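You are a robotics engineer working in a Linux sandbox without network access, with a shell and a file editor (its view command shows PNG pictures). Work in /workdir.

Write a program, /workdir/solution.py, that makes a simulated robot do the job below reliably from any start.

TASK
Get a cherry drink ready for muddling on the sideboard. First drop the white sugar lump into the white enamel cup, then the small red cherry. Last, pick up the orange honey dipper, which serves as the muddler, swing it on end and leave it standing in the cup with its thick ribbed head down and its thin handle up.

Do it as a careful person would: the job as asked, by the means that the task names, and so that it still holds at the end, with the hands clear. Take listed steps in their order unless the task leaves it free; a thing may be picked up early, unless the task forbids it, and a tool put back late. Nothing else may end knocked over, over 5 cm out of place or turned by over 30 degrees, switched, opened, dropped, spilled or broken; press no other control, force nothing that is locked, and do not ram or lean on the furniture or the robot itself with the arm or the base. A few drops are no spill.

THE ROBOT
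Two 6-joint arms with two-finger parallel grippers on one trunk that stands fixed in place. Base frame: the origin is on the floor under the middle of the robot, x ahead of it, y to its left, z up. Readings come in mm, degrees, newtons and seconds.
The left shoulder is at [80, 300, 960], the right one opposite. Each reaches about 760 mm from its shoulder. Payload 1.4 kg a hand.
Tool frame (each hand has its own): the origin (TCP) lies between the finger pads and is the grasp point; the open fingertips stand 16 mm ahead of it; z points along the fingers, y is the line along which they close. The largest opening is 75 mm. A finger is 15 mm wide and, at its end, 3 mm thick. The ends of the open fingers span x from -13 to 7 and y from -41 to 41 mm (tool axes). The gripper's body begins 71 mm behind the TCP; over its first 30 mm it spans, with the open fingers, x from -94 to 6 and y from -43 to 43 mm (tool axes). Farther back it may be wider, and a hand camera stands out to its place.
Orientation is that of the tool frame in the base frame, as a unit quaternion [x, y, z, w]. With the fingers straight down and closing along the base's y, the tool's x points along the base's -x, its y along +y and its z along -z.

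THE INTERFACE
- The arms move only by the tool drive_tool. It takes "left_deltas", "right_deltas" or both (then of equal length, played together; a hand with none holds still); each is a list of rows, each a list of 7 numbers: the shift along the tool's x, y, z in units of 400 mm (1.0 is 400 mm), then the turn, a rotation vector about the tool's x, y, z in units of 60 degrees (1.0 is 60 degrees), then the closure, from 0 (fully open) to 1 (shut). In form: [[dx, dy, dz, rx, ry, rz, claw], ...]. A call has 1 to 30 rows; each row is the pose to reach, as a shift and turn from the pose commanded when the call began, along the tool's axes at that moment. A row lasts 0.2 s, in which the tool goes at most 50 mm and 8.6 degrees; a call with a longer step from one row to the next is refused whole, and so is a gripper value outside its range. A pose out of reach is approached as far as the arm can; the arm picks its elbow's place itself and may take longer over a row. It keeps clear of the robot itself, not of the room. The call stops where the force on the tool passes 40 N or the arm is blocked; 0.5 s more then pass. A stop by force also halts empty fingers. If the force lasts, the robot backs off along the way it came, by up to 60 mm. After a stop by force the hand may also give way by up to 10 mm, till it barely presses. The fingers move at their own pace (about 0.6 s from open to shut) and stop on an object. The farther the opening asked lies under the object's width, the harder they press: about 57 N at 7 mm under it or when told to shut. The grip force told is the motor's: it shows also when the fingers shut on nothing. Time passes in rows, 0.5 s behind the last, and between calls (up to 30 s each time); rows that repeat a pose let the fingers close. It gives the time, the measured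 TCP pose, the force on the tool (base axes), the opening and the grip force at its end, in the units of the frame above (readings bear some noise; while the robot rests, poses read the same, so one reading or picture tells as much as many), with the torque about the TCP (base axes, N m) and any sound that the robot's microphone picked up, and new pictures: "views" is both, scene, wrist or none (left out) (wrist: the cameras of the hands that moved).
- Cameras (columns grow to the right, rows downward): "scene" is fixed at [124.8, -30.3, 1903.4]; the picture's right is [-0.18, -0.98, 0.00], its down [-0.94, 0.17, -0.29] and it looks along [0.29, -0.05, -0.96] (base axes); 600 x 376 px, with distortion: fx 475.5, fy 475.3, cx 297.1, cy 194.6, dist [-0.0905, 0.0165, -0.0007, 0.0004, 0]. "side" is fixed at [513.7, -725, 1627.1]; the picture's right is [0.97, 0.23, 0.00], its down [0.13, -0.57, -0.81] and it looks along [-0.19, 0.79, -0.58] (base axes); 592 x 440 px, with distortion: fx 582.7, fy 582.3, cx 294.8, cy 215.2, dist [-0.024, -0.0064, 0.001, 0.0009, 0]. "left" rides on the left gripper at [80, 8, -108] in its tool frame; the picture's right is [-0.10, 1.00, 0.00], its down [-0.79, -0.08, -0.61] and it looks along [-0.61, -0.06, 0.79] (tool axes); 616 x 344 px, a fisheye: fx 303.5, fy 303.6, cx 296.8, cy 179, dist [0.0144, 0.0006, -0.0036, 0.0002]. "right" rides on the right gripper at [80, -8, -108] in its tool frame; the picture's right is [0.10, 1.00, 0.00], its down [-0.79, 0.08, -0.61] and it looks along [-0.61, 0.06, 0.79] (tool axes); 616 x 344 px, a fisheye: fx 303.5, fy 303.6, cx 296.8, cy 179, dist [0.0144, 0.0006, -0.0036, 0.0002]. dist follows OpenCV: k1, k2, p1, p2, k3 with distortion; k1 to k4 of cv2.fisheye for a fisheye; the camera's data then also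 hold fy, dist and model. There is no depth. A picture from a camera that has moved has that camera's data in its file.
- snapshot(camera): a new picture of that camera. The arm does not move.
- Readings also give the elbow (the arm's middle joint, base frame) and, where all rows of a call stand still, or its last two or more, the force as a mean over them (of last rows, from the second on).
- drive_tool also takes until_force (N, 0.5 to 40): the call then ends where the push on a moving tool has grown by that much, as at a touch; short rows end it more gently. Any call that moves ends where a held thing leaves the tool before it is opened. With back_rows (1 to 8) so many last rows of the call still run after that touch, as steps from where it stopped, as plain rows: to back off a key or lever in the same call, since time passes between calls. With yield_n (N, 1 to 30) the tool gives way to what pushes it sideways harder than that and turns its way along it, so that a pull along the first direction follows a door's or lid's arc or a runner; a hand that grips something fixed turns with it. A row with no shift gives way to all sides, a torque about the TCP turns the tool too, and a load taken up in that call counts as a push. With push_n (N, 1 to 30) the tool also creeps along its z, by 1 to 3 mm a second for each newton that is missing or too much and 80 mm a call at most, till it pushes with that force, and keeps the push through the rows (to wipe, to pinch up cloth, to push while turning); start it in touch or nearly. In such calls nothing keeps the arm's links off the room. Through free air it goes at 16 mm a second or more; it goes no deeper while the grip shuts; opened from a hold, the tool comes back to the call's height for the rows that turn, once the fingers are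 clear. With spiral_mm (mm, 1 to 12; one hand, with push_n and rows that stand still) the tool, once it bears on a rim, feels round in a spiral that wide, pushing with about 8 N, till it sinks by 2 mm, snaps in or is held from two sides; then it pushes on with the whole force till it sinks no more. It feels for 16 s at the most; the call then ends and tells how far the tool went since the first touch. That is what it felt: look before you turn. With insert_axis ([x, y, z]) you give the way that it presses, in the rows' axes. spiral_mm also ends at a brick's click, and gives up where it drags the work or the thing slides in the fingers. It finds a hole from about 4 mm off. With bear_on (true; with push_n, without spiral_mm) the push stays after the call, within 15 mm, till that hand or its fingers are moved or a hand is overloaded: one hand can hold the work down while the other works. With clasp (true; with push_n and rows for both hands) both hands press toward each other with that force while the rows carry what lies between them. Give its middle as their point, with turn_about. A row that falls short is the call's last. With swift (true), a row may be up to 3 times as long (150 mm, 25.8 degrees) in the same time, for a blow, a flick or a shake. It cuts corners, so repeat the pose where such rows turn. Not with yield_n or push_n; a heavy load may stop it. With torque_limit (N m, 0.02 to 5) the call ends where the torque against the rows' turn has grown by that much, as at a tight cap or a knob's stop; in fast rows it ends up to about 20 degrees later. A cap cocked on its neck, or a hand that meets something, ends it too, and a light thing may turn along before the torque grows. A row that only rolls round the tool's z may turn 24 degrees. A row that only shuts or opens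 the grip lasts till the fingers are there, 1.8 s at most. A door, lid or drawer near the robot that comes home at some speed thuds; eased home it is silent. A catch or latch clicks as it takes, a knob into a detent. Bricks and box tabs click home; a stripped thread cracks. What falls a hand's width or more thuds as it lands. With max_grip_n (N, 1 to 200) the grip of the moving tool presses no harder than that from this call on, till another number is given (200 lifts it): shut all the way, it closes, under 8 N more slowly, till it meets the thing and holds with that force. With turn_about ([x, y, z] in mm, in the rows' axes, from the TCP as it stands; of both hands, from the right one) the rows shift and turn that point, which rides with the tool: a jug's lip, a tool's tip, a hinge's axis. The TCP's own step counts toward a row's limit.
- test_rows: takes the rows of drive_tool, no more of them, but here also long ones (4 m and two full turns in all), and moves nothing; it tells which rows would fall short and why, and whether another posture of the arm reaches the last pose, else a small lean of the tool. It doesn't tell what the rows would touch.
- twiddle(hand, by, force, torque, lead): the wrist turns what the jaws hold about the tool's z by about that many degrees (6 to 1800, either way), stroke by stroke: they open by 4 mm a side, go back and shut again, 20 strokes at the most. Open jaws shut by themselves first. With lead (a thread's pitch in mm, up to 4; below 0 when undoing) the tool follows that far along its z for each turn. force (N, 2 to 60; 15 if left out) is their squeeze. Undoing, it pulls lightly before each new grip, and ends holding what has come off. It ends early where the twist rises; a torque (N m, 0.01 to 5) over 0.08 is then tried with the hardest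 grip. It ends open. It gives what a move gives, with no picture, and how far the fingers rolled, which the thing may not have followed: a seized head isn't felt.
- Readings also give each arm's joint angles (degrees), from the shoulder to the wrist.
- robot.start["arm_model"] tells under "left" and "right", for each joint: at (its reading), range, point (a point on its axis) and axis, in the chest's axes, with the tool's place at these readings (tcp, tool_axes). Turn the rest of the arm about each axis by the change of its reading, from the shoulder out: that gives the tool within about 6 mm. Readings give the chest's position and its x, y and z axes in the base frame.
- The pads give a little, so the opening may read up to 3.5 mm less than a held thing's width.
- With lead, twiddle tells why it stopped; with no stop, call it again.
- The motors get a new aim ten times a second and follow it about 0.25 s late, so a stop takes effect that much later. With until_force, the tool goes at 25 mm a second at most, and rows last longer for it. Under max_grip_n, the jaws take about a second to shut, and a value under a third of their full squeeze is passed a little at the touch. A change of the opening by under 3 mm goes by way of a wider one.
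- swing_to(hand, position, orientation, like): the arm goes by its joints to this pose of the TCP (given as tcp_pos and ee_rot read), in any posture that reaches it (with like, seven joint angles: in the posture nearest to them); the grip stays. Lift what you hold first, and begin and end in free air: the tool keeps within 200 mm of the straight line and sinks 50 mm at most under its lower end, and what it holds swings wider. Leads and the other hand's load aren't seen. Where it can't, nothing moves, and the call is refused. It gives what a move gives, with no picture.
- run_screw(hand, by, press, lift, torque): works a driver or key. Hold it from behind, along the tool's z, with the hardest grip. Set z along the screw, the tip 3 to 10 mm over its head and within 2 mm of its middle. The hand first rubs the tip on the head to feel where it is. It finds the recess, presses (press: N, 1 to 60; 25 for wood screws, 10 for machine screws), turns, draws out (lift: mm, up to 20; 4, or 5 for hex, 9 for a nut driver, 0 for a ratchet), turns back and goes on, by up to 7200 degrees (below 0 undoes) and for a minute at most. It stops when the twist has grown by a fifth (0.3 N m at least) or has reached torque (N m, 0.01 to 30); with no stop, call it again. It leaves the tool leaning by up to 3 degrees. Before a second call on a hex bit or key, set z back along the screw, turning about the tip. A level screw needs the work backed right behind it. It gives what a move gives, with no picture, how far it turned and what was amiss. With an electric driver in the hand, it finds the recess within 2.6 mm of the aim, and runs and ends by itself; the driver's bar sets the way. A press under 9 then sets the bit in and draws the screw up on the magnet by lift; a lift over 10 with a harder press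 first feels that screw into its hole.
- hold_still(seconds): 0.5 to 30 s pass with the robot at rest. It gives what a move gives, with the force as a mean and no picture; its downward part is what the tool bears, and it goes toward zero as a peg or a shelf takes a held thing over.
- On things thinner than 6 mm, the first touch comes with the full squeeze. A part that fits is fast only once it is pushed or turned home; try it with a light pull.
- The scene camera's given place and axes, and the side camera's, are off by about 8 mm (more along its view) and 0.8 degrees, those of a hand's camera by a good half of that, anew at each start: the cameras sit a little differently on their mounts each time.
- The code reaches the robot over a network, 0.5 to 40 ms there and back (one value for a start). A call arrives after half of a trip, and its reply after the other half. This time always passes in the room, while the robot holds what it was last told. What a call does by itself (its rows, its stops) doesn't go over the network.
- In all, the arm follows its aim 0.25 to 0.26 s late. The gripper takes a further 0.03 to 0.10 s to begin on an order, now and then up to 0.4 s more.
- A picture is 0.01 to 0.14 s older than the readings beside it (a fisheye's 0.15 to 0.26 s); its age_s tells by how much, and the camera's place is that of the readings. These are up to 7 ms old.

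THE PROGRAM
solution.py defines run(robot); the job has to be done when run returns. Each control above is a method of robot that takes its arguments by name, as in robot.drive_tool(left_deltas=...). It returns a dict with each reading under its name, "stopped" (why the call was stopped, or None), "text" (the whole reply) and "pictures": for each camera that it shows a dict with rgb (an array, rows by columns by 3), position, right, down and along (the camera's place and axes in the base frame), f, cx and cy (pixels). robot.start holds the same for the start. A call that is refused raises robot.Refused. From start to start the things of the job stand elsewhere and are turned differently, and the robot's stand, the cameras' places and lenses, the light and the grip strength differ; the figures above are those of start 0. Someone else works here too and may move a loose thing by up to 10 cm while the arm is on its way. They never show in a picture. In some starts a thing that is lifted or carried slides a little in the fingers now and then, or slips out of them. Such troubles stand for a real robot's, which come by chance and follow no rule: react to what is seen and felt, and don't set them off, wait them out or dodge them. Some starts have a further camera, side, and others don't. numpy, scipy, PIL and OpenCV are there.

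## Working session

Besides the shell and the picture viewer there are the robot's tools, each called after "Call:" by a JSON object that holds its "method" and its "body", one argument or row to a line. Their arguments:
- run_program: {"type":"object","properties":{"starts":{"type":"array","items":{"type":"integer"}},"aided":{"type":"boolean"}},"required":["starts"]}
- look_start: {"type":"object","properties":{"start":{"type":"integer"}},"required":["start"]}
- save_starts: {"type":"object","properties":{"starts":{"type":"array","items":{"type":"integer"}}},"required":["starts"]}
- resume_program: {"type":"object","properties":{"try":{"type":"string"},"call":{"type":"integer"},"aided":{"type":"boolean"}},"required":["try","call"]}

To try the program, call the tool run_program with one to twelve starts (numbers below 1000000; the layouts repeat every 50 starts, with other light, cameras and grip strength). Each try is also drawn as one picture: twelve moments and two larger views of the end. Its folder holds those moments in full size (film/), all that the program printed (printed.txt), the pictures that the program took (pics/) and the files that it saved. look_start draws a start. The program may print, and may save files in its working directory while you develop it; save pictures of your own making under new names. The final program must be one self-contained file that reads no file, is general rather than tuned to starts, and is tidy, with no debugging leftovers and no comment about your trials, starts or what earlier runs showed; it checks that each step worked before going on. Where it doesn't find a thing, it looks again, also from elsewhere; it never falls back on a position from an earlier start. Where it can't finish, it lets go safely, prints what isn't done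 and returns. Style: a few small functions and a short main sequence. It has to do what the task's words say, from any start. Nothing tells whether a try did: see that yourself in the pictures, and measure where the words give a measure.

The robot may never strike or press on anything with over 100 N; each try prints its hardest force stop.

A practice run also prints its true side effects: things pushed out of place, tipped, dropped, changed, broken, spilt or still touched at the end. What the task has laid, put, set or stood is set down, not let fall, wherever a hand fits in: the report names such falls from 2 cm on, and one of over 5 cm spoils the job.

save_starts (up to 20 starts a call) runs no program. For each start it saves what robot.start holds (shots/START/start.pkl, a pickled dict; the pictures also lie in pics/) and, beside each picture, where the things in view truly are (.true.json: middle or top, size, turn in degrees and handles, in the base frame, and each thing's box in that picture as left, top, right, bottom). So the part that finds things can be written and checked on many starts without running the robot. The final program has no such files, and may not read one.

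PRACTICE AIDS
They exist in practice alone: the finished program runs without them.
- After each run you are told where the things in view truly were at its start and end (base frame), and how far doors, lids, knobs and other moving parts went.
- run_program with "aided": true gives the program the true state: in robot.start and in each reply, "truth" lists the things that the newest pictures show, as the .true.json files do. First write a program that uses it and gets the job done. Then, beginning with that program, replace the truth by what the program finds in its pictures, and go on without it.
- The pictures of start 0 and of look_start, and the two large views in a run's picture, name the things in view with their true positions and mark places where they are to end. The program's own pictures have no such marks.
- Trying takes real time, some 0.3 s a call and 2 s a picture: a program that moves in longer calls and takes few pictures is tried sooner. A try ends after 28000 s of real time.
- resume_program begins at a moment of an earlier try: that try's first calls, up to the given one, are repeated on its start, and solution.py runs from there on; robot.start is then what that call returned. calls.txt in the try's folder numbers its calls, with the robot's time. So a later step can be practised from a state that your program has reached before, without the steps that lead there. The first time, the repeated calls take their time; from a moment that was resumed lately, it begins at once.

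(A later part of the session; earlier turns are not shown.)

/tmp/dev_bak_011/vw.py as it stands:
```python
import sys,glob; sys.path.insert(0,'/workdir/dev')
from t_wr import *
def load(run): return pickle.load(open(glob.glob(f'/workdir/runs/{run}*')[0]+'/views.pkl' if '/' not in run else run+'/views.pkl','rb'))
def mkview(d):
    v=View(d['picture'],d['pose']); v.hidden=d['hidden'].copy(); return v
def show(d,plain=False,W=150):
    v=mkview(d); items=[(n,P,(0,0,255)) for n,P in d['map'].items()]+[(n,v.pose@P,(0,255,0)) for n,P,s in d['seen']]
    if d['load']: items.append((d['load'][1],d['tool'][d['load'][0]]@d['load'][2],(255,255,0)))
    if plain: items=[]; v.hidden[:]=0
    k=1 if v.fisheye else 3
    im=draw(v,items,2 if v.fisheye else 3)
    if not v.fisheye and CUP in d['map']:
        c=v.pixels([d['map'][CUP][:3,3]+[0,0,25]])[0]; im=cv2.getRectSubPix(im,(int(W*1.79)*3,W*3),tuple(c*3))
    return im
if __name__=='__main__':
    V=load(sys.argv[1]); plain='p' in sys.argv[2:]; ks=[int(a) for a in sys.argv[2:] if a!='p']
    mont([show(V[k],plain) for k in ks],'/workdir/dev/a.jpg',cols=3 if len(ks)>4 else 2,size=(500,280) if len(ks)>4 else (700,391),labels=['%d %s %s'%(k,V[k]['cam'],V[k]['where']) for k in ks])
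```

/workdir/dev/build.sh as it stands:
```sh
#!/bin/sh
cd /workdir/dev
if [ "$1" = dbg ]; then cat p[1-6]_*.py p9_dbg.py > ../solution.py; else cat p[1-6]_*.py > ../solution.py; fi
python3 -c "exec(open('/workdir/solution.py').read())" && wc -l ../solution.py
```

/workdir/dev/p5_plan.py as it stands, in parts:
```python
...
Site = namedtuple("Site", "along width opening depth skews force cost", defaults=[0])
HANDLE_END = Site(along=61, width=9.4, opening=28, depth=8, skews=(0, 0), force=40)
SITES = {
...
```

```bash
cd /workdir && cat dev/p1_geo.py && cat dev/p9_dbg.py
```

```text
"""Drop the sugar lump and the cherry into the cup, then stand the honey dipper in it, head down.

Units are mm, degrees and newtons. A pose is a 4x4 matrix in the base frame, and most
functions take whole arrays of poses. The arms and cameras are not quite where they are
read, so a Kalman filter learns their errors along with the places of the things.
"""
from collections import namedtuple
from copy import copy, deepcopy
from functools import partial

import cv2
import numpy as np
from scipy.ndimage import binary_erosion, binary_opening, gaussian_filter1d, map_coordinates
from scipy.optimize import least_squares
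from scipy.spatial import cKDTree
from scipy.spatial.transform import Rotation

SUGAR, CHERRY, CUP, DIPPER = "sugar lump", "cherry", "cup", "honey dipper"
HANDS = ("left", "right")
SIDE, OTHER = {"left": 1, "right": -1}, {"left": "right", "right": "left"}
UP = np.array([0.0, 0.0, 1.0])
TABLE, FLOOR, RIM = 890.0, 895.0, 960.0  # heights of the sideboard and of the cup's floor and rim
DEPTH = 450.0  # of the sideboard, from its front edge to the wall
WORK_AREA = np.array([[290.0, -450.0], [900.0, 450.0]])


# ---------------------------------------------------------------- poses and kinematics

def shift(x=0.0, y=0.0, z=0.0):
    xyz = np.stack(np.broadcast_arrays(x, y, z), -1)
    pose = np.tile(np.eye(4), xyz.shape[:-1] + (1, 1))
    pose[..., :3, 3] = xyz
    return pose


def turn(axis, degrees):
    a = np.radians(degrees)
    i, j = {"x": (1, 2), "y": (2, 0), "z": (0, 1)}[axis]
    pose = np.tile(np.eye(4), np.shape(a) + (1, 1))
    pose[..., i, i] = pose[..., j, j] = np.cos(a)
    pose[..., j, i], pose[..., i, j] = np.sin(a), -np.sin(a)
    return pose


def placed(pose, position):
    """The pose's orientation at another position."""
    out = shift(*np.moveaxis(np.asarray(position, float), -1, 0)) @ pose
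    out[..., :3, 3] = position
    return out


def nudged(pose, change):
    """The pose shifted by change[:3] and turned about its origin by the rotation vector change[3:]."""
    out = pose.copy()
    out[:3, :3] = Rotation.from_rotvec(change[3:], degrees=True).as_matrix() @ pose[:3, :3]
    out[:3, 3] += change[:3]
    return out


def difference(start, end):
    """The change that nudges one pose into another."""
    spin = Rotation.from_matrix(end[:3, :3] @ start[:3, :3].T).as_rotvec(degrees=True)
    return np.r_[end[:3, 3] - start[:3, 3], spin]


def apply(pose, points):
    return np.asarray(points, float) @ np.swapaxes(pose[..., :3, :3], -1, -2) + pose[..., None, :3, 3]


def grid(*axes):
    return [a.ravel() for a in np.meshgrid(*axes, indexing="ij")]


def unit(vector):
    return vector / np.linalg.norm(vector, axis=-1, keepdims=True)


def heading(vector):
    return np.degrees(np.arctan2(vector[..., 1], vector[..., 0]))


def wrapped(degrees, period=360):
    return (degrees + period / 2) % period - period / 2


def attitude(yaw, tilt, bank=0.0):
    """A hand facing `yaw`, its fingers swung forward from straight down by `tilt`."""
    return turn("z", yaw) @ turn("x", bank) @ turn("y", 180 - np.asarray(tilt))


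UPPER_ARM, FOREARM, WRIST = 264.0, 252.3, 74.0
WRIST_TO_TCP = shift(44, 0, 166)
JOINT_RANGE = np.array([[-100, -60, 14, -74, -88, -118], [100, 110, 161, 101.7, 88, 118]])


def arm_base(hand):
    return np.array([60.0, 300.0 * SIDE[hand], 960.0])


def home(hand):
    """Where the wrist of an idle arm stays."""
    return np.array([210.0, 290.0 * SIDE[hand], 1215.0])


def pose_at(hand, joints):
    base, shoulder, elbow, pitch, yaw, roll = np.moveaxis(joints, -1, 0)
    return (shift(*arm_base(hand)) @ turn("z", base) @ shift(20) @ turn("y", shoulder) @ shift(z=UPPER_ARM)
            @ turn("y", elbow) @ shift(z=FOREARM) @ turn("y", pitch) @ shift(z=WRIST)
            @ turn("x", yaw) @ turn("z", roll) @ WRIST_TO_TCP)


def joints_for(hand, pose):
    """Joint angles for a pose. Beyond reach, the elbow comes out straight."""
    wrist = shift(*-arm_base(hand)) @ pose @ np.linalg.inv(WRIST_TO_TCP)
    base = heading(wrist[..., :3, 3])
    w = turn("z", -base) @ wrist
    pitch = np.arctan2(w[..., 0, 2], w[..., 2, 2]) % (2 * np.pi)
    out, up = w[..., 0, 3] - 20 - WRIST * np.sin(pitch), w[..., 2, 3] - WRIST * np.cos(pitch)
    elbow = np.arccos(np.clip((out**2 + up**2 - UPPER_ARM**2 - FOREARM**2) / (2 * UPPER_ARM * FOREARM), -1, 1))
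    shoulder = np.arctan2(out, up) - np.arctan2(FOREARM * np.sin(elbow), UPPER_ARM + FOREARM * np.cos(elbow))
    yaw, roll = -np.arcsin(np.clip(w[..., 1, 2], -1, 1)), np.arctan2(w[..., 1, 0], w[..., 1, 1])
    return np.degrees(np.stack([np.radians(base), shoulder, elbow, pitch - shoulder - elbow, yaw, roll], -1))


# ---------------------------------------------------------------- shapes

def rings(*sections):
    """Points on circles round the z axis, each given as (radius, z)."""
    a = np.radians(np.arange(0, 360, 12))
    return np.vstack([np.c_[r * np.cos(a), r * np.sin(a), np.full(len(a), z)] for r, z in sections])


def box(xs, ys, zs):
    return np.stack(grid(xs, ys, zs), -1).astype(float)


def chain(*corners, step=7):
    """Points along the lines from corner to corner."""
    corners = np.array(corners, float)
    return np.vstack([np.linspace(a, b, int(np.linalg.norm(b - a) / step) + 2) for a, b in zip(corners, corners[1:])])


HEAD, HANDLE = 26.0, 74.0  # from the middle of the dipper's head to the head's faces, and to the handle's end
SHAPES = {  # convex parts
    SUGAR: [box([-9, 9], [-13.5, 13.5], [-6, 6])],
    CHERRY: [rings(*[(11.2 * np.cos(a), 10.5 * np.sin(a)) for a in np.linspace(-1.4, 1.4, 13)])],
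    CUP: [rings((32, -35), (39.7, 35))],
    DIPPER: [rings((16.2, -HEAD), (16.2, HEAD)), rings((4.7, HEAD), (4.7, HANDLE))],
}
SURFACES = {
    SUGAR: box([-9, 0, 9], [-13.5, 0, 13.5], [-6, 6]),
    CHERRY: SHAPES[CHERRY][0][::7],
    CUP: rings(*np.linspace((31, -35), (38.5, 35), 11)),
    DIPPER: np.vstack([rings(*np.linspace((16, -HEAD), (16, HEAD), 7))[::2], chain((0, 0, -HEAD), (0, 0, HANDLE))]),
}
POSTURES = {  # the ways a thing can rest on the sideboard
    SUGAR: [turn("z", a) @ lie for lie in (np.eye(4), turn("y", 90), turn("x", 90)) for a in range(0, 180, 15)],
    CHERRY: [np.eye(4)],
    CUP: [np.eye(4)],
    DIPPER: [turn("z", a) @ turn("y", 90) for a in range(0, 360, 10)] + [np.eye(4)],
}
ABOVE_CUP = rings((45, 50), (55, 85))  # where the handle of the dipper shows, in the cup's frame
CELLS = np.stack(np.meshgrid(*[np.arange(*span, 7) for span in WORK_AREA.T], TABLE + 15, indexing="ij"), -1)[:, :, 0]


def resting_height(name, pose):
    return TABLE - np.min(SHAPES[name][0] @ pose[2, :3])


def on_end(name, pose):
    return name == DIPPER and pose[2, 2] > 0.7


def finger(side, opening):
    """Points along the edges of one finger, in the tool frame."""
    pad = chain((6, 0, -68), (6, 0, 16), (-5, 0, 16), (-58, 0, -36), (-97, 0, -52), (-97, 0, -68))
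    back = chain((6, 26, -68), (6, 26, -55), (6, 7, -3), (6, 3, 16), (-5, 3, 16), (-58, 12, -40), (-97, 20, -55))
    ribs = chain((6, 7, -3), (-24, 5, -3), (6, 13, -20), (-42, 9, -20), (6, 19, -36), (-58, 12, -40), (6, 26, -55), step=10)
    return (np.vstack([pad, back, ribs]) + [0, opening / 2, 0]) * [1, side, 1]


PALM = box(np.linspace(-94, 6, 7), np.linspace(-45, 45, 7), [-69, -100])
CAMERA_MOUNT = {hand: np.array([80.0, 8.0 * SIDE[hand], -108.0]) for hand in HANDS}
FINGERTIP = np.array([5.5, 1.7, 15.5])  # the corner that a hand's camera sees outermost, from the pad's plane


def hand_parts(hand, opening):
    """Points on the fingers, the palm, the camera and the wrist of a hand, in the tool frame."""
    camera = apply(shift(*CAMERA_MOUNT[hand]) @ turn("y", -37.5), box([-12, 12], [-13, 13], [-24, 0]))
    camera = np.vstack([camera, chain(camera.mean(0), (-15, 0, -120), step=12)])
    wrist = rings((40, -120), (50, -170), (60, -240))[::3] + [-44, 0, 0]
    return [finger(1, opening), finger(-1, opening), PALM, camera, wrist]


def links(hand, pose):
    """The corners of boxes round the upper arm, the forearm and the wrist's link."""
    base, *bends = joints_for(hand, pose)[:4]
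    ends = [shift(*arm_base(hand)) @ turn("z", base) @ shift(20)]
    for bend, length in zip(bends, (UPPER_ARM, FOREARM, WRIST)):
        ends.append(ends[-1] @ turn("y", bend) @ shift(z=length))
    return [apply(np.array(pair), box(*[[-42, 42]] * 3)).reshape(-1, 3) for pair in zip(ends, ends[1:])]


# ======== development only
import pickle as _pickle, sys as _sys, traceback as _tb, time as _time
_L, _V, _PIC = [], [], [0]
_NM = {'sugar lump': SUGAR, 'cherry': CHERRY, 'enamel cup': CUP, 'honey dipper': DIPPER}
_TRUTH, _PREV = {}, {}
def _log(*a): _L.append(' '.join(str(x) for x in a))
def _r(v, n=1): return '(' + ' '.join('%.*f' % (n, x) for x in np.ravel(v)) + ')'
def _stack():
    f, out = _sys._getframe(2), []
    while f and len(out) < 6:
        if f.f_code.co_name not in ('drive', 'follow', 'w', 'run', '_run', 'put_in_cup', 'persist', '<genexpr>', 'view', 'call', '<module>'): out.append(f.f_code.co_name)
        if f.f_code.co_name == 'run': break
        f = f.f_back
    return '<'.join(out[:3])
class _Robot:
    def __init__(s, r): s.r, s.start, s.Refused, s.n = r, r.start, r.Refused, 0
    def __getattr__(s, k):
        def call(**kw):
            o = getattr(s.r, k)(**kw); s.n += 1; _PIC[0] = s.n
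            for t in o.get('truth') or []:
                if t['name'] in _NM: _TRUTH[_NM[t['name']]] = t
            return o
        return call
def _wrap(owner, name, after):
    f = getattr(owner, name) if owner else globals()[name]
    def w(*a, **k):
        o = f(*a, **k); after(o, *a, **k); return o
    setattr(owner, name, w) if owner else globals().__setitem__(name, w)
def _drive(o, c, h, path, **k):
    P = c.pose(h); low = apply(P, c.carried(h))[:, 2].min() - TABLE
    _log('#%d t%.0f' % (_PIC[0], c.state['time_s']), _stack(), h[0], 'n%d' % len(path), 'at', _r(P[:3, 3], 0), 'err', _r(difference(path[-1], P)), 'lead', _r(difference(c.read(h), pose_at(h, c.aim[h]))[:3], 0), 'el%.0f' % c.joints(h)[2], 'low %.1f' % low, 'F', _r(c.state[h + '_ft_force'], 0), 'w', c.width(h), c.state[h + '_grasp_force'], k or '', 'STOP ' + o[8:90] if o else '')
    if separation(path[-1], P) > 16 and not o: _log('   SHORT', [l for l in c.state['text'].split('\n') if not l.startswith(('left_', 'right_', 'chest', 'time_s'))][:3], _r(joints_for(h, P), 0), _r(joints_for(h, path[-1]), 0), c.state[h + '_joint angles'])
_wrap(Cell, 'drive', _drive)
def _view(o, c, cam, **k):
    o[0].k = len(_V)
    _V.append(dict(n=_PIC[0], cam=cam, where=_stack(), picture=c.state['pictures'][cam], pose=o[0].pose.copy(), hidden=o[0].hidden.copy(), truth=dict(_TRUTH), seen=[],
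                   map={n: c.map.pose(n) for n in c.map.resting}, tool={h: c.pose(h) for h in HANDS}, width={h: c.width(h) for h in HANDS}, load=tuple(c.load)[:3] if c.load else None))
    _log('#%d view%d' % (_PIC[0], len(_V) - 1), cam, _stack(), 'T:' + ' '.join(n[:3] + _r(t['centre'] + [t['tilt'], t['foot_top_z'][0]], 0) for n, t in _TRUTH.items() if _PREV.get(n) != t['centre']))
    _PREV.update({n: t['centre'] for n, t in _TRUTH.items()})
_wrap(Cell, 'view', _view)
_s0 = Map.sighted
def _sighted(m, name, seen, view, cp):
    e = -1
    if name in m.resting:
        C = cp(m.x); ray = C[:3, :3] @ view.pose[:3, :3].T @ (seen.pose[:3, 3] - view.pose[:3, 3]); e = np.linalg.norm(np.cross(unit(ray), m.pose(name)[:3, 3] - C[:3, 3]))
    o = _s0(m, name, seen, view, cp); _V[view.k]['seen'].append((name, np.linalg.inv(view.pose) @ seen.pose, seen.support))
    _L[-1] += ' | %s%s e%.1f s%.2f%s' % (_V[view.k]['cam'][0].upper(), name[:3], e, seen.support, '' if o else ' NEW%s' % _r(m.pose(name)[:2, 3], 0)); return o
Map.sighted = _sighted
_wrap(Cell, 'look', lambda o, c, *a: c.missing and _log('   MISSING', c.missing))
_wrap(None, 'choose_grip', lambda g, c, n: _log('PLAN', n, g.hand, 'direct' if g.direct else 'relay', g.site.along, g.site.width, 'cost %.1f tilt %.0f bank %.0f' % (g.cost, np.degrees(np.arctan2(-g.pose[2, 0], -g.pose[2, 2])), np.degrees(np.arcsin(g.pose[2, 1]))), _r(joints_for(g.hand, g.pose), 0)))
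_wrap(None, 'calibrate', lambda o, c, h: _log('CAL', h, _r(c.camera_offset[h]), _r(c.map.x[Map.SLOTS[h]])))
_wrap(None, 'front_edge', lambda o, v: _log('FRONT', o))
_wrap(None, 'cherry_side', lambda o, *a: _L.append(_L.pop() + ' side' + _r(o)))
def _mh(o, views, tool, held):
    for tag, H in (('was', held), ('fit', o)):
        _L[-1] += ' | HELD %s ang %.1f grip%s foot%s' % (tag, np.degrees(np.arctan2(-H[2, 2], -H[0, 2])), _r(apply(H, [[0, 0, 61]]), 0), _r(apply(tool @ H, [[0, 0, -26]]) - _V[-1]['map'].get(CUP, np.eye(4))[:3, 3] * [1, 1, 0], 0))
    for d in _V[-2:]: d['load'] = (d['load'][0], DIPPER, o)
_wrap(None, 'match_held', _mh)
_p0 = print
def print(*a, **k):
    e = _sys.exc_info()[1]
    if e is not None and not isinstance(e, Setback): _log(_tb.format_exc())
    _p0(*a, **k)
_i0 = Setback.__init__
Setback.__init__ = lambda s, *a: (_log('SETBACK', *a), _i0(s, *a))[1]
def _init(o, c, r):
    if r.start['time_s'] > 0 and CUP in _TRUTH:
        for n in (SUGAR, CHERRY):
            if n not in _TRUTH or np.linalg.norm(np.subtract(_TRUTH[n]['centre'], _TRUTH[CUP]['centre'])[:2]) < 30: c.in_cup[n] = True
_wrap(Cell, '__init__', _init)
_run = run
def run(robot):
    t0 = _time.process_time()
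    if robot.start['time_s'] > 0: _TRUTH.update({_NM[t['name']]: t for t in robot.snapshot(camera='scene').get('truth') or [] if t['name'] in _NM})
    try: _run(_Robot(robot))
    except Exception:
        _log(_tb.format_exc()); print(_tb.format_exc()[-700:])
    finally:
        _log('CPU %.0f' % (_time.process_time() - t0))
        open('log.txt', 'w').write('\n'.join(_L) + '\n'); [_pickle.dump(_V[i:i + 30], open('views%02d.pkl' % (i // 30), 'wb')) for i in range(0, len(_V), 30)]
```

```bash
cd /workdir && cat dev/p2_see.py
```

```text
# ---------------------------------------------------------------- pictures

Sighting = namedtuple("Sighting", "pose support")
LEAST_SUPPORT = {SUGAR: 0.7, CUP: 0.6, CHERRY: 0.4, DIPPER: 0.5}  # the share of a silhouette that must lie on edges
HUES = {  # the ranges of a thing's redness and yellowness, as logarithms of colour ratios
    SUGAR: [(-1, 0.4), (-1, 0.22)],
    CUP: [(-1, 0.5), (-1, 0.22)],
    CHERRY: [(0.7, 4), (-3, -0.34)],
    DIPPER: [(0.35, 1.5), (0.23, 3)],
}


class View:
    """A picture, with the pose its camera truly had and a mask of what is hidden in it."""

    def __init__(self, picture, pose):
        self.pose, self.fisheye = pose, picture["model"] == "fisheye"
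        self.matrix = np.array([[picture["f"], 0, picture["cx"]], [0, picture["fy"], picture["cy"]], [0, 0, 1.0]])
        self.dist = np.array(picture["dist"], float)
        self.rgb = picture["rgb"].astype(np.float32)
        self.hidden = np.zeros(self.rgb.shape[:2], np.uint8)
        r, g, b = cv2.split(np.log(cv2.GaussianBlur(self.rgb, (0, 0), 0.7) + 4))
        self.wood = (r - g > 0.36) & (r > 3.3)
        pale, red, yellow = 1.4 * g - r, r + b - 2 * g, 1.6 * g - b - 0.6 * r
        self.light, self.hues, self.yellow = g, (r - g, yellow), yellow - np.median(yellow)
        self.likeness = {SUGAR: pale, CUP: pale, CHERRY: red, DIPPER: (r + g) / 2 - b if self.fisheye else 0.3 * g - red}

    def range_to(self, pose):
        return np.linalg.norm(pose[:3, 3] - self.pose[:3, 3])

    def pixels(self, points):
        local = apply(np.linalg.inv(self.pose), points)
        local[..., 2] = np.maximum(local[..., 2], 0.4 * np.hypot(local[..., 0], local[..., 1]) + 1e-6)
        lens = cv2.fisheye if self.fisheye else cv2
        uv = lens.projectPoints(local.reshape(-1, 1, 3), np.zeros(3), np.zeros(3), self.matrix, self.dist)[0]
        return uv.reshape(local.shape[:-1] + (2,))

    def rays(self, uv):
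        lens = cv2.fisheye if self.fisheye else cv2
        flat = lens.undistortPoints(np.reshape(uv, (-1, 1, 2)).astype(float), self.matrix, self.dist)[:, 0]
        return unit(np.c_[flat, np.ones(len(flat))] @ self.pose[:3, :3].T)

    def at_height(self, uv, z):
        rays = self.rays(uv)
        return self.pose[:3, 3] + rays * (z - self.pose[2, 3]) / np.minimum(rays[:, 2:], -1e-6)

    def hide(self, points):
        ahead = points[(points - self.pose[:3, 3]) @ self.pose[:3, 2] > 0]
        if len(ahead):
            hull = cv2.convexHull(self.pixels(ahead).round().astype(np.int32))
            cv2.fillConvexPoly(self.hidden, hull, 1)
            cv2.polylines(self.hidden, [hull], True, 1, 5)

    def hide_thing(self, name, pose):
        for part in SHAPES[name]:
            self.hide(apply(pose, part))

    def fall(self, name, inner, outer):
        """How much a thing's colour falls off from the inner points to the outer ones."""
        fall = sample(self.likeness[name], inner) - sample(self.likeness[name], outer)
        if name == CUP and self.fisheye:  # it may be lighter or darker than the wall behind it
            (light, red), (wall, tint) = ([sample(a, uv) for a in (self.light, self.hues[0])] for uv in (inner, outer))
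            step = (abs(light - wall) + 2 * abs(red - tint)) * (np.maximum(red, tint) < 0.36)
            fall = np.maximum(fall, np.minimum(step, 0.3))
        return np.clip(fall, -0.6, 0.6)

    def colours(self, uv):
        return np.stack([sample(channel, uv) for channel in cv2.split(self.rgb)], -1)

    def shows(self, uv):
        return sample(1 - self.hidden, uv, 0) > 0


def sample(image, uv, order=1):
    return map_coordinates(image, [uv[..., 1], uv[..., 0]], order=order, mode="nearest" if order else "constant")


def outline(view, name, pose):
    """Points on a thing's silhouette: in its own frame, in the picture, and their outward normals."""
    parts = [view.pixels(apply(pose, part)).astype(np.float32) for part in SHAPES[name]]
    hulls = [cv2.convexHull(uv, returnPoints=False)[:, 0] for uv in parts]
    rows = []
    for part, uv, hull in zip(SHAPES[name], parts, hulls):
        loop = np.r_[hull, hull[0]]
        sides = np.diff(uv[loop], axis=0)
        along = np.r_[0, np.cumsum(np.linalg.norm(sides, axis=1) + 1e-6)]
        stops = np.linspace(0, along[-1], int(np.clip(along[-1] / 2.5, 20, 70)), endpoint=False)
        points = np.stack([np.interp(stops, along, column) for column in part[loop].T], -1)
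        sides = (sides / np.diff(along)[:, None])[np.searchsorted(along, stops, "right") - 1]
        others = [u[h] for u, h in zip(parts, hulls) if u is not uv]
        for point, pixel, side in zip(points, view.pixels(apply(pose, points)), sides):
            if not rows or all(cv2.pointPolygonTest(other, tuple(pixel), True) < -1 for other in others):
                rows.append([*point, *pixel, side[1], -side[0]])
    return np.split(np.array(rows), [3, 5], axis=1)


def visible(view, name, pose):
    """The share of a thing's silhouette that the picture shows."""
    return view.shows(outline(view, name, pose)[1]).mean()


def slide(view, name, pose, radius):
    """Slide a silhouette over the picture to where it stands out most; gives that contrast and pose."""
    _, uv, normals = outline(view, name, pose)
    steps = np.linspace(-radius, radius, 2 * int(np.clip(radius / 2, 3, 20)) + 1)
    shifts = np.stack(grid(steps, steps), -1)
    spots, across = uv + shifts[:, None], normals * np.clip(np.ptp(uv, axis=0).max() / 20, 1.5, 4)
    shown = view.shows(spots)
    contrast = (view.fall(name, spots - across, spots + across) * shown).mean(1) / np.maximum(shown.mean(1), 0.55)
    ray = view.rays(view.pixels([pose[:3, 3]]) + shifts[contrast.argmax()])[0]
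    return contrast.max(), placed(pose, view.pose[:3, 3] + ray * view.range_to(pose))


def edges(view, name, uv, normals, reach):
    """The thing's edge along each normal, and whether there is one."""
    offsets = np.arange(-reach - 2.5, reach + 2.6, 0.5)
    lines = uv[:, None] + offsets[:, None] * normals[:, None]
    slope = np.linalg.norm(gaussian_filter1d(view.colours(lines), 1.6, axis=1, order=1), axis=2)[:, 4:-4]
    fall = np.maximum(view.fall(name, lines[:, :-8], lines[:, 8:]), 0)
    best = (np.sqrt(slope) * fall).argmax(1)
    weights = slope * (abs(np.arange(slope.shape[1]) - best[:, None]) <= 3)
    weights = np.maximum(weights - weights.max(1, keepdims=True) / 2, 1e-9)
    found = uv + normals * (weights @ offsets[4:-4] / weights.sum(1))[:, None]
    return found, (fall[np.arange(len(uv)), best] > 0.15) & view.shows(found + 2 * normals)


def align(view, name, pose, freedom):
    """Fit a silhouette to the edges. Each row of `freedom` is a likely change of the pose."""
    x = np.zeros(len(freedom))
    for reach in (6, 3, 2):
        points, uv, normals = outline(view, name, nudged(pose, x @ freedom))
        found, good = edges(view, name, uv, normals, reach)
        if good.sum() < 10:
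            return Sighting(pose, 0.0)

        def misfit(x):
            moved = view.pixels(apply(nudged(pose, x @ freedom), points[good]))
            return np.r_[np.arcsinh(((moved - found[good]) * normals[good]).sum(1)), x]

        fit = least_squares(misfit, x, max_nfev=12)
        x = fit.x
    close = abs(fit.fun[:good.sum()]) < 1.25
    return Sighting(nudged(pose, x @ freedom), close.sum() / max(view.shows(uv).sum(), len(uv) / 2))


def match(view, name, pose, radius):
    """The best fit of a thing that rests on the sideboard near this pose, in doubt turned as it is."""
    contrast, pose = slide(view, name, pose, radius)
    loose = 0.02 * view.range_to(pose)
    freedom = np.diag([loose, loose, loose, 0, 0, 10.0 * (len(POSTURES[name]) > 1)])
    freedom = freedom[freedom.any(1)]
    tries = [slide(view, name, placed(posture, pose[:3, 3]), 5) for posture in POSTURES[name]]
    gains = [gain - 0.01 * max(resting_height(name, other) - resting_height(name, pose), 0) for gain, other in tries]
    fits = [align(view, name, pose, freedom)]
    if max(gains) > contrast + 0.03:
        fits.append(align(view, name, tries[np.argmax(gains)][1], freedom))
    return fits[-1] if fits[-1].support > max(fits[0].support, 0.5) else fits[0]


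def yellow_within(view, parts):
    """How much yellower than the picture the pixels are that these convex parts cover."""
    mask = np.zeros_like(view.hidden)
    for part in parts:
        cv2.fillConvexPoly(mask, cv2.convexHull(np.int32(16 * view.pixels(part))), 1, shift=4)
    return view.yellow[mask > view.hidden]


def slipped(held, swing, x=0.0, z=0.0):
    """The dipper's pose in a hand after it has swung about the gripped end of its handle, and slid."""
    pivot = shift(*apply(held, [[0, 0, HANDLE_END.along]])[0])
    return shift(x, 0, z) @ pivot @ turn("y", swing) @ np.linalg.inv(pivot) @ held


def match_held(views, tool, held):
    """The dipper's pose in a hand that best covers what is yellow in the pictures."""
    def score(change):
        parts = [apply(tool @ slipped(held, *change), part * [0.94, 0.94, 1]) for part in SHAPES[DIPPER]]
        covers = [yellow_within(view, parts) for view in views]
        likely = 1 - np.sum(np.square(change / [160, 45, 45]))
        return likely * np.prod([4 + max(cover.sum(), 0) / np.sqrt(len(cover) + 50) for cover in covers])

    best = max(box(range(-90, 91, 6), [-7, 0, 7], [-7, 0, 7]), key=score)
    for step in (4, 3, 2, 1, 1):
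        best = max(best + box(*[[-step, 0, step]] * 3), key=score)
    return slipped(held, *best)


def blobs(view, name):
    """Places on the sideboard where a patch has about the colour and size of the thing."""
    likeness, posture = view.likeness[name], POSTURES[name][0]
    plain = np.median(likeness[view.wood]) if view.wood.any() else 0.0
    places = []
    for level in (0.35, 0.55, 0.8):
        mask = (likeness > plain + level) & (view.hidden == 0)
        _, _, stats, centres = cv2.connectedComponentsWithStats(mask.astype(np.uint8))
        for area, place in zip(stats[1:, 4], view.at_height(centres, resting_height(name, posture))[1:]):
            if area < 8 or (place[:2] < WORK_AREA[0]).any() or (place[:2] > WORK_AREA[1]).any():
                continue
            shape = view.pixels(apply(placed(posture, place), SHAPES[name][0])).astype(np.float32)
            new = all(np.linalg.norm(place - other) > 8 for other in places)
            if new and 0.3 < area / (cv2.contourArea(cv2.convexHull(shape)) + 1) < 2.2:
                places.append(place)
    return places


def around(view, name, pose):
    """Pixels on a ring round a thing."""
    _, uv, normals = outline(view, name, pose)
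    return uv + normals * np.clip(np.ptp(uv, axis=0).max() / 4, 4, 12)


def wood_around(view, name, pose):
    return np.mean(sample(np.uint8(view.wood > view.hidden), around(view, name, pose), 0))


def core(view, name, pose):
    """Pixels well inside a thing's silhouette, as far as the picture shows them."""
    uv = view.pixels(apply(pose, SURFACES[name] * (0.85 if name == CUP else 0.55)))
    return uv[view.shows(uv)]


def has_colour(view, name, pose):
    hues = [sample(hue, core(view, name, pose)) for hue in view.hues]
    red, yellow = [np.median(sample(hue, around(view, name, pose))) for hue in view.hues]
    if name in (SUGAR, CUP):  # in a shadow, white takes on the tint of the wood
        hues[0] -= max(red - 0.7, 0)
    elif name == DIPPER:  # its orange is only a little yellower than the wood
        hues[1] -= yellow
    return all(len(hue) and low < np.median(hue) < high for hue, (low, high) in zip(hues, HUES[name]))


def is_bare(view, name, pose):
    """Whether the picture shows plain wood where a thing should be, and not just the thing in a shadow."""
    wood = sample(np.uint8(view.wood), core(view, name, pose), 0)
    if len(wood) < 0.4 * len(SURFACES[name]) or wood.mean() < 0.8 or has_colour(view, name, pose):
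        return False
    _, uv, normals = outline(view, name, pose)
    lines = uv[:, None] + np.arange(-6, 7)[:, None] * normals[:, None]
    colours = np.log(view.colours(lines) + 8)
    steps = np.linalg.norm(colours[:, 3:] - colours[:, :-3], axis=2).max(1)
    return np.median(steps * view.shows(uv)) < 0.6


def detect(view, name, front):
    """Search all of the sideboard, from its front edge on, for a thing."""
    best, least = None, 0.62 if name in (SUGAR, CUP) else 0.45
    for place in blobs(view, name):
        pose = placed(POSTURES[name][0], place)
        if place[0] > front - 30 and wood_around(view, name, pose) > 0.3:
            seen = match(view, name, pose, 5)
            score = seen.support * wood_around(view, name, seen.pose)
            if score > least and has_colour(view, name, seen.pose):
                best, least = seen, score
    return best


def pale_and_bare(view):
    """Which cells of the work area the picture shows as something pale, and which as bare wood all round."""
    uv = view.pixels(CELLS)
    wood, shown = sample(view.wood.astype(np.uint8), uv, 0) > 0, view.shows(uv)
    pale = sample(view.rgb[..., 1], uv) > 1.6 * np.median(view.rgb[..., 1][view.wood])
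    return pale & shown & ~wood, binary_erosion(wood & shown, np.ones((3, 3)))


def front_edge(view):
    """How far ahead the sideboard begins, told from where its dark top meets the pale wall."""
    xs = np.arange(680, 960, 4)
    uv = view.pixels(box(xs, range(-300, 301, 20), [TABLE])).reshape(len(xs), -1, 2)
    shade, shown = np.log(sample(view.rgb[..., 1], uv) + 4), view.shows(uv)
    return xs[2 + ((shade[4:] - shade[:-4]) * shown[4:] * shown[:-4]).mean(1).argmax()] - DEPTH


def cherry_side(view, cup):
    """The way from the cup's axis to the cherry in it. If it does not show, it lies behind the near wall."""
    spots = apply(cup, rings(*[(radius, -20) for radius in (5, 12, 19, 26)]))
    red = sample(view.likeness[CHERRY], view.pixels(spots)) > 0.6
    return unit(((spots[red].mean(0) if red.any() else view.pose[:3, 3]) - cup[:3, 3])[:2] + 1e-6)


def fingertip_offset(view, tips):
    """How far the camera must be shifted for these fingertips to lie where the picture has them."""
    green, seen = view.rgb[..., 1], []
    for u, v in view.pixels(tips):
        window = cv2.getRectSubPix(green, (81, 71), (u, v))
        window = cv2.resize(window, None, fx=4, fy=4, interpolation=cv2.INTER_CUBIC)
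        dark, light = np.percentile(window, [3, 70])
        _, labels, stats, _ = cv2.connectedComponentsWithStats((window < (dark + light) / 2).astype(np.uint8))
        if light < 2 * dark or len(stats) < 2:
            return None
        rows, columns = np.nonzero(labels == 1 + stats[1:, 4].argmax())
        seen.append([u - 40.4 + columns[rows < rows.min() + 6].mean() / 4, v - 35.5 + rows.min() / 4])
    fit = least_squares(lambda offset: (view.pixels(tips - offset) - seen).ravel(), np.zeros(3))
    return fit.x if abs(fit.fun).max() < 3 and np.linalg.norm(fit.x) < 25 else None
```

```bash
cd /workdir && sed -i 's/skews=(0, 0), force=40)/skews=(0, 0), force=70)/' dev/p5_plan.py && sh dev/build.sh dbg && cat dev/lg.py dev/vw.py dev/why.py dev/fin.py | head -90; ls runs | tail -20
```

```text
1461 ../solution.py
import sys,glob,re
pat=re.compile(sys.argv[2] if len(sys.argv)>2 else 'PLAN|SETBACK|SHORT|HELD|T:[a-z]|NEW|MISSING|CPU|Error|STOP')
for f in sorted(glob.glob(f'/workdir/runs/{sys.argv[1]}*/log.txt')):
    print('==',f.split('/')[3]); last=None
    for l in open(f).read().split('\n'):
        if pat.search(l) and l!=last:
            print(re.sub(r'<(pick_up|stand_in|drop_in|bring_in)|look<','',l)[:int(sys.argv[3]) if len(sys.argv)>3 else 230]); last=l
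import sys,glob; sys.path.insert(0,'/workdir/dev')
from t_wr import *
def load(run): return [d for f in sorted(glob.glob((f'/workdir/runs/{run}' if '/' not in run else run)+'/views*.pkl')) for d in pickle.load(open(f,'rb'))]
def mkview(d):
    v=View(d['picture'],d['pose']); v.hidden=d['hidden'].copy(); return v
def show(d,plain=False,W=150):
    v=mkview(d); items=[(n,P,(0,0,255)) for n,P in d['map'].items()]+[(n,v.pose@P,(0,255,0)) for n,P,s in d['seen']]
    if d['load']: items.append((d['load'][1],d['tool'][d['load'][0]]@d['load'][2],(255,255,0)))
    if plain: items=[]; v.hidden[:]=0
    k=1 if v.fisheye else 3
    im=draw(v,items,2 if v.fisheye else 3)
    if not v.fisheye and CUP in d['map']:
        c=v.pixels([d['map'][CUP][:3,3]+[0,0,25]])[0]; im=cv2.getRectSubPix(im,(int(W*1.79)*3,W*3),tuple(c*3))
    return im
if __name__=='__main__':
    V=load(sys.argv[1]); plain='p' in sys.argv[2:]; ks=[int(a) for a in sys.argv[2:] if a!='p']
    mont([show(V[k],plain) for k in ks],'/workdir/dev/a.jpg',cols=3 if len(ks)>4 else 2,size=(500,280) if len(ks)>4 else (700,391),labels=['%d %s %s'%(k,V[k]['cam'],V[k]['where']) for k in ks])
import sys; sys.path.insert(0,'/workdir/dev')
from vw import *
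ims=[];lab=[];cache={}
for a in sys.argv[1:]:
    r,k,n=a.split(':'); V=cache.setdefault(r,None) or load(r.replace('_','_start')); cache={r:V}; d=V[int(k)]; n=[m for m in SHAPES if m.startswith(n)][0]; v=mkview(d); P=d['map'][n]
    if d['load']: v.hide_thing(d['load'][1],d['tool'][d['load'][0]]@d['load'][2])
    s=match(v,n,P,36 if v.fisheye else 12); c=core(v,n,s.pose)
    print(a,d['where'],'sup %.2f vis %.2f'%(s.support,visible(v,n,s.pose)),'hue',[round(float(np.median(sample(h,c))),2) for h in v.hues],has_colour(v,n,s.pose),'bare',is_bare(v,n,P))
    im=draw(v,[(n,P,(0,0,255)),(n,s.pose,(0,255,0))],3); u=v.pixels([P[:3,3]])[0]*3
    if v.fisheye: u=np.array(im.shape[1::-1])-u
    ims.append(cv2.getRectSubPix(im,(420,420) if n!=CUP else (700,700),tuple(u))); lab.append(a)
mont(ims,'/workdir/dev/a.jpg',cols=5,size=(300,300),labels=lab)
import re,glob,sys,numpy as np
for f in sorted(f for a in sys.argv[1:] for f in glob.glob('/workdir/runs/'+a+'*/log.txt')):
    T={}; s=open(f).read()
    for l in s.split('\n'):
        if ' T:' in l:
            for n,v in re.findall(r'(sug|cup|che|hon)\(([-\d ]+)\)',l.split('|')[0]): T[n]=np.array(v.split(),float)
    if 'cup' in T: print(f.split('/')[3],*['%s%s'%(n,(T[n]-np.r_[T['cup'][:2],0,0,0]).astype(int).tolist()) for n in('hon','sug','che')],'setbacks',s.count('SETBACK'),'SHORT',s.count('SHORT'),'STOP',s.count('STOP'))
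026_start61
026_start66
026_start68
026_start71
026_start76
026_start87
026_start88
027_start87
028_start87
029_start37
m0
m1
m11
m19
m2
m3
m4
m5
m6
m9
```

```bash
cd /workdir && python3 dev/lg.py 026_start68 'SETBACK|PLAN|MISSING|view(6[5-9]|7|8)' 220 | tail -50
```

```text
== 026_start68
PLAN sugar lump left direct 0 22 cost 1.8 tilt 20 bank 0 (-26 38 55 76 17 59)
#34 view7 left bring_in<take_hold T: | Lcup e20.3 s1.02 | Lche e2.9 s0.97
#39 view8 left bring_in<take_hold T: | Lsug e3.2 s1.00 | Lcup e2.5 s0.98 | Lhon e1.9 s0.85
PLAN sugar lump left direct 0 22 cost 1.9 tilt 20 bank 0 (-26 42 50 79 17 59)
   MISSING {'sugar lump'}
PLAN cherry left direct 0 22 cost 5.3 tilt 48 bank 0 (-4 53 40 42 19 18)
   MISSING {'cherry'}
PLAN honey dipper right relay 0 52 cost 10.9 tilt 48 bank 0 (14 53 37 42 7 6)
PLAN honey dipper right relay 0 52 cost 10.8 tilt 48 bank 0 (14 52 39 41 7 6)
SETBACK stopped in row 5 (right hand): the held thing left the tool; the commanded pose is now the measured one
PLAN honey dipper right relay 0 52 cost 19.1 tilt 54 bank 0 (21 53 39 48 40 37)
PLAN honey dipper left direct 61 9.4 cost 1.6 tilt -16 bank -25 (-26 55 35 64 14 -94)
#237 view65 right check_cup<sight_cup T: | HELD was ang 15.8 grip(-3 0 8) foot(-127 -35 1002) | HELD fit ang 15.8 grip(-1 0 6) foot(-130 -34 1003) | Lcup e4.8 s1.00 | Rcup e0.3 s0.95
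#242 view66 left check_cup T:hon(612 144 1028 90 978)
#244 view67 right check_cup T: | HELD was ang 15.8 grip(-1 0 6) foot(-1 1 975) | HELD fit ang 12.8 grip(0 0 7) foot(-5 3 974) | Rcup e1.4 s0.92
#255 view68 scene search<is_in_cup T:sug(636 141 900 0 894) cup(625 145 925 0 890) che(643 134 914 137 896) hon(618 159 963 116 910)
#257 view69 left search<is_in_cup T:
#259 view70 right search<is_in_cup T: side(-0.9 -0.4) | Scup e7.7 s0.97 | Lcup e3.5 s0.89
   MISSING {'cup', 'honey dipper'}
SETBACK the cup is not where it was
#260 view71 scene search T:
#262 view72 left search T:
#264 view73 right search T: side(-0.9 -0.4) | Scup e6.6 s0.95 | Lcup e0.4 s0.90
   MISSING {'cup', 'honey dipper'}
#268 view74 left look_at<search T: | Lcup e1.9 s0.97
   MISSING {'honey dipper'}
#271 view75 scene search<is_in_cup T:
#273 view76 left search<is_in_cup T:
#275 view77 right search<is_in_cup T: side(-0.9 -0.4) | Scup e5.7 s0.95 | Lcup e1.9 s0.87
   MISSING {'cup', 'honey dipper'}
SETBACK the cup is not where it was
#276 view78 scene search T:
#278 view79 left search T:
#280 view80 right search T: side(-0.9 -0.4) | Scup e4.9 s0.95 | Lcup e0.2 s0.89 | Rcup e4.0 s0.68
   MISSING {'honey dipper'}
#281 view81 scene search<is_in_cup T:
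#283 view82 left search<is_in_cup T:
#285 view83 right search<is_in_cup T: side(-0.9 -0.4) | Scup e4.3 s0.95 | Lcup e0.1 s0.89
   MISSING {'cup', 'honey dipper'}
SETBACK the cup is not where it was
#286 view84 scene search T:
#288 view85 left search T:
#290 view86 right search T: side(-0.9 -0.4) | Scup e3.8 s0.95 | Lcup e0.2 s0.89 | Rcup e3.5 s0.70
   MISSING {'honey dipper'}
#291 view87 scene search<is_in_cup T:
#293 view88 left search<is_in_cup T:
#295 view89 right search<is_in_cup T: side(-0.9 -0.4) | Scup e3.3 s0.95 | Lcup e0.2 s0.87 | Rcup e3.0 s0.63
   MISSING {'honey dipper'}
```

```bash
cd /workdir && python3 dev/why.py 026_68:70:cup 026_68:77:cup 026_68:80:cup 026_55:62:cup 026_68:68:cup && python3 dev/lg.py 026_start55 'SETBACK|PLAN|MISSING|view(5[5-9]|6)' 260 | tail -22
```

```text
026_68:70:cup look<search<is_in_cup sup 0.58 vis 1.00 hue [0.18, -0.04] True bare False
026_68:77:cup look<search<is_in_cup sup 0.76 vis 1.00 hue [0.17, -0.04] True bare False
026_68:80:cup look<search sup 0.59 vis 1.00 hue [0.17, -0.04] True bare False
026_55:62:cup look<check_cup<stand_in sup 0.58 vis 0.93 hue [0.33, -0.04] True bare False
026_68:68:cup look<search<is_in_cup sup 0.97 vis 1.00 hue [0.29, 0.09] True bare False
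PLAN honey dipper left relay 61 9.4 cost 8.1 tilt 24 bank 0 (-29 35 61 61 9 20)
   MISSING {'honey dipper'}
SETBACK the honey dipper is not where it was
PLAN honey dipper left relay 61 9.4 cost 16.1 tilt 28 bank 0 (-22 37 59 59 12 24)
PLAN honey dipper left direct 61 9.4 cost 0.9 tilt -20 bank 0 (-37 40 58 80 -20 96)
#187 view55 left take_hold T: | Lhon e3.2 s0.83 | Lcup e2.5 s0.93
#190 view56 left take_hold T: | Lhon e1.2 s0.77
#193 view57 left take_hold T: | Lhon e0.3 s0.63
#199 view58 scene check_cup<sight_cup T:hon(521 30 1045 64 993)
#201 view59 left check_cup<sight_cup T:hon(522 29 1046 64 993)
#203 view60 right check_cup<sight_cup T:hon(523 30 1046 64 993) | HELD was ang 20.0 grip(-5 0 3) foot(-127 -12 1001) | HELD fit ang 18.0 grip(-4 0 3) foot(-130 -10 1002) side(-1.0 -0.1) | Scup e0.8 s0.98
#210 view61 left check_cup T:hon(633 49 1024 92 973)
#212 view62 right check_cup T: | HELD was ang 18.0 grip(-4 0 3) foot(0 -1 976) | HELD fit ang 12.0 grip(-4 0 7) foot(-5 -1 976)
SETBACK the cup is not where it was
#217 view63 scene search T:hon(482 254 1053 49 1004)
#219 view64 left search T:hon(482 255 1053 49 1004)
#221 view65 right search T: | HELD was ang 12.0 grip(-4 0 7) foot(-183 229 1018) | HELD fit ang 9.0 grip(-4 0 7) foot(-186 230 1022) side(-1.0 -0.1) | Scup e0.2 s1.00 | Lcup e3.1 s0.96 | Rcup e1.0 s0.77
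#224 view66 scene check_cup<sight_cup T:hon(525 32 1048 66 995)
#226 view67 left check_cup<sight_cup T:
#228 view68 right check_cup<sight_cup T:hon(524 32 1048 66 996) | HELD was ang 9.0 grip(-4 0 7) foot(-139 -7 1007) | HELD fit ang 14.0 grip(-4 0 8) foot(-133 -10 1002) side(-1.0 -0.1) | Scup e0.6 s1.00
#232 view69 left check_cup T:hon(631 49 1022 95 970)
   MISSING {'honey dipper'}
```

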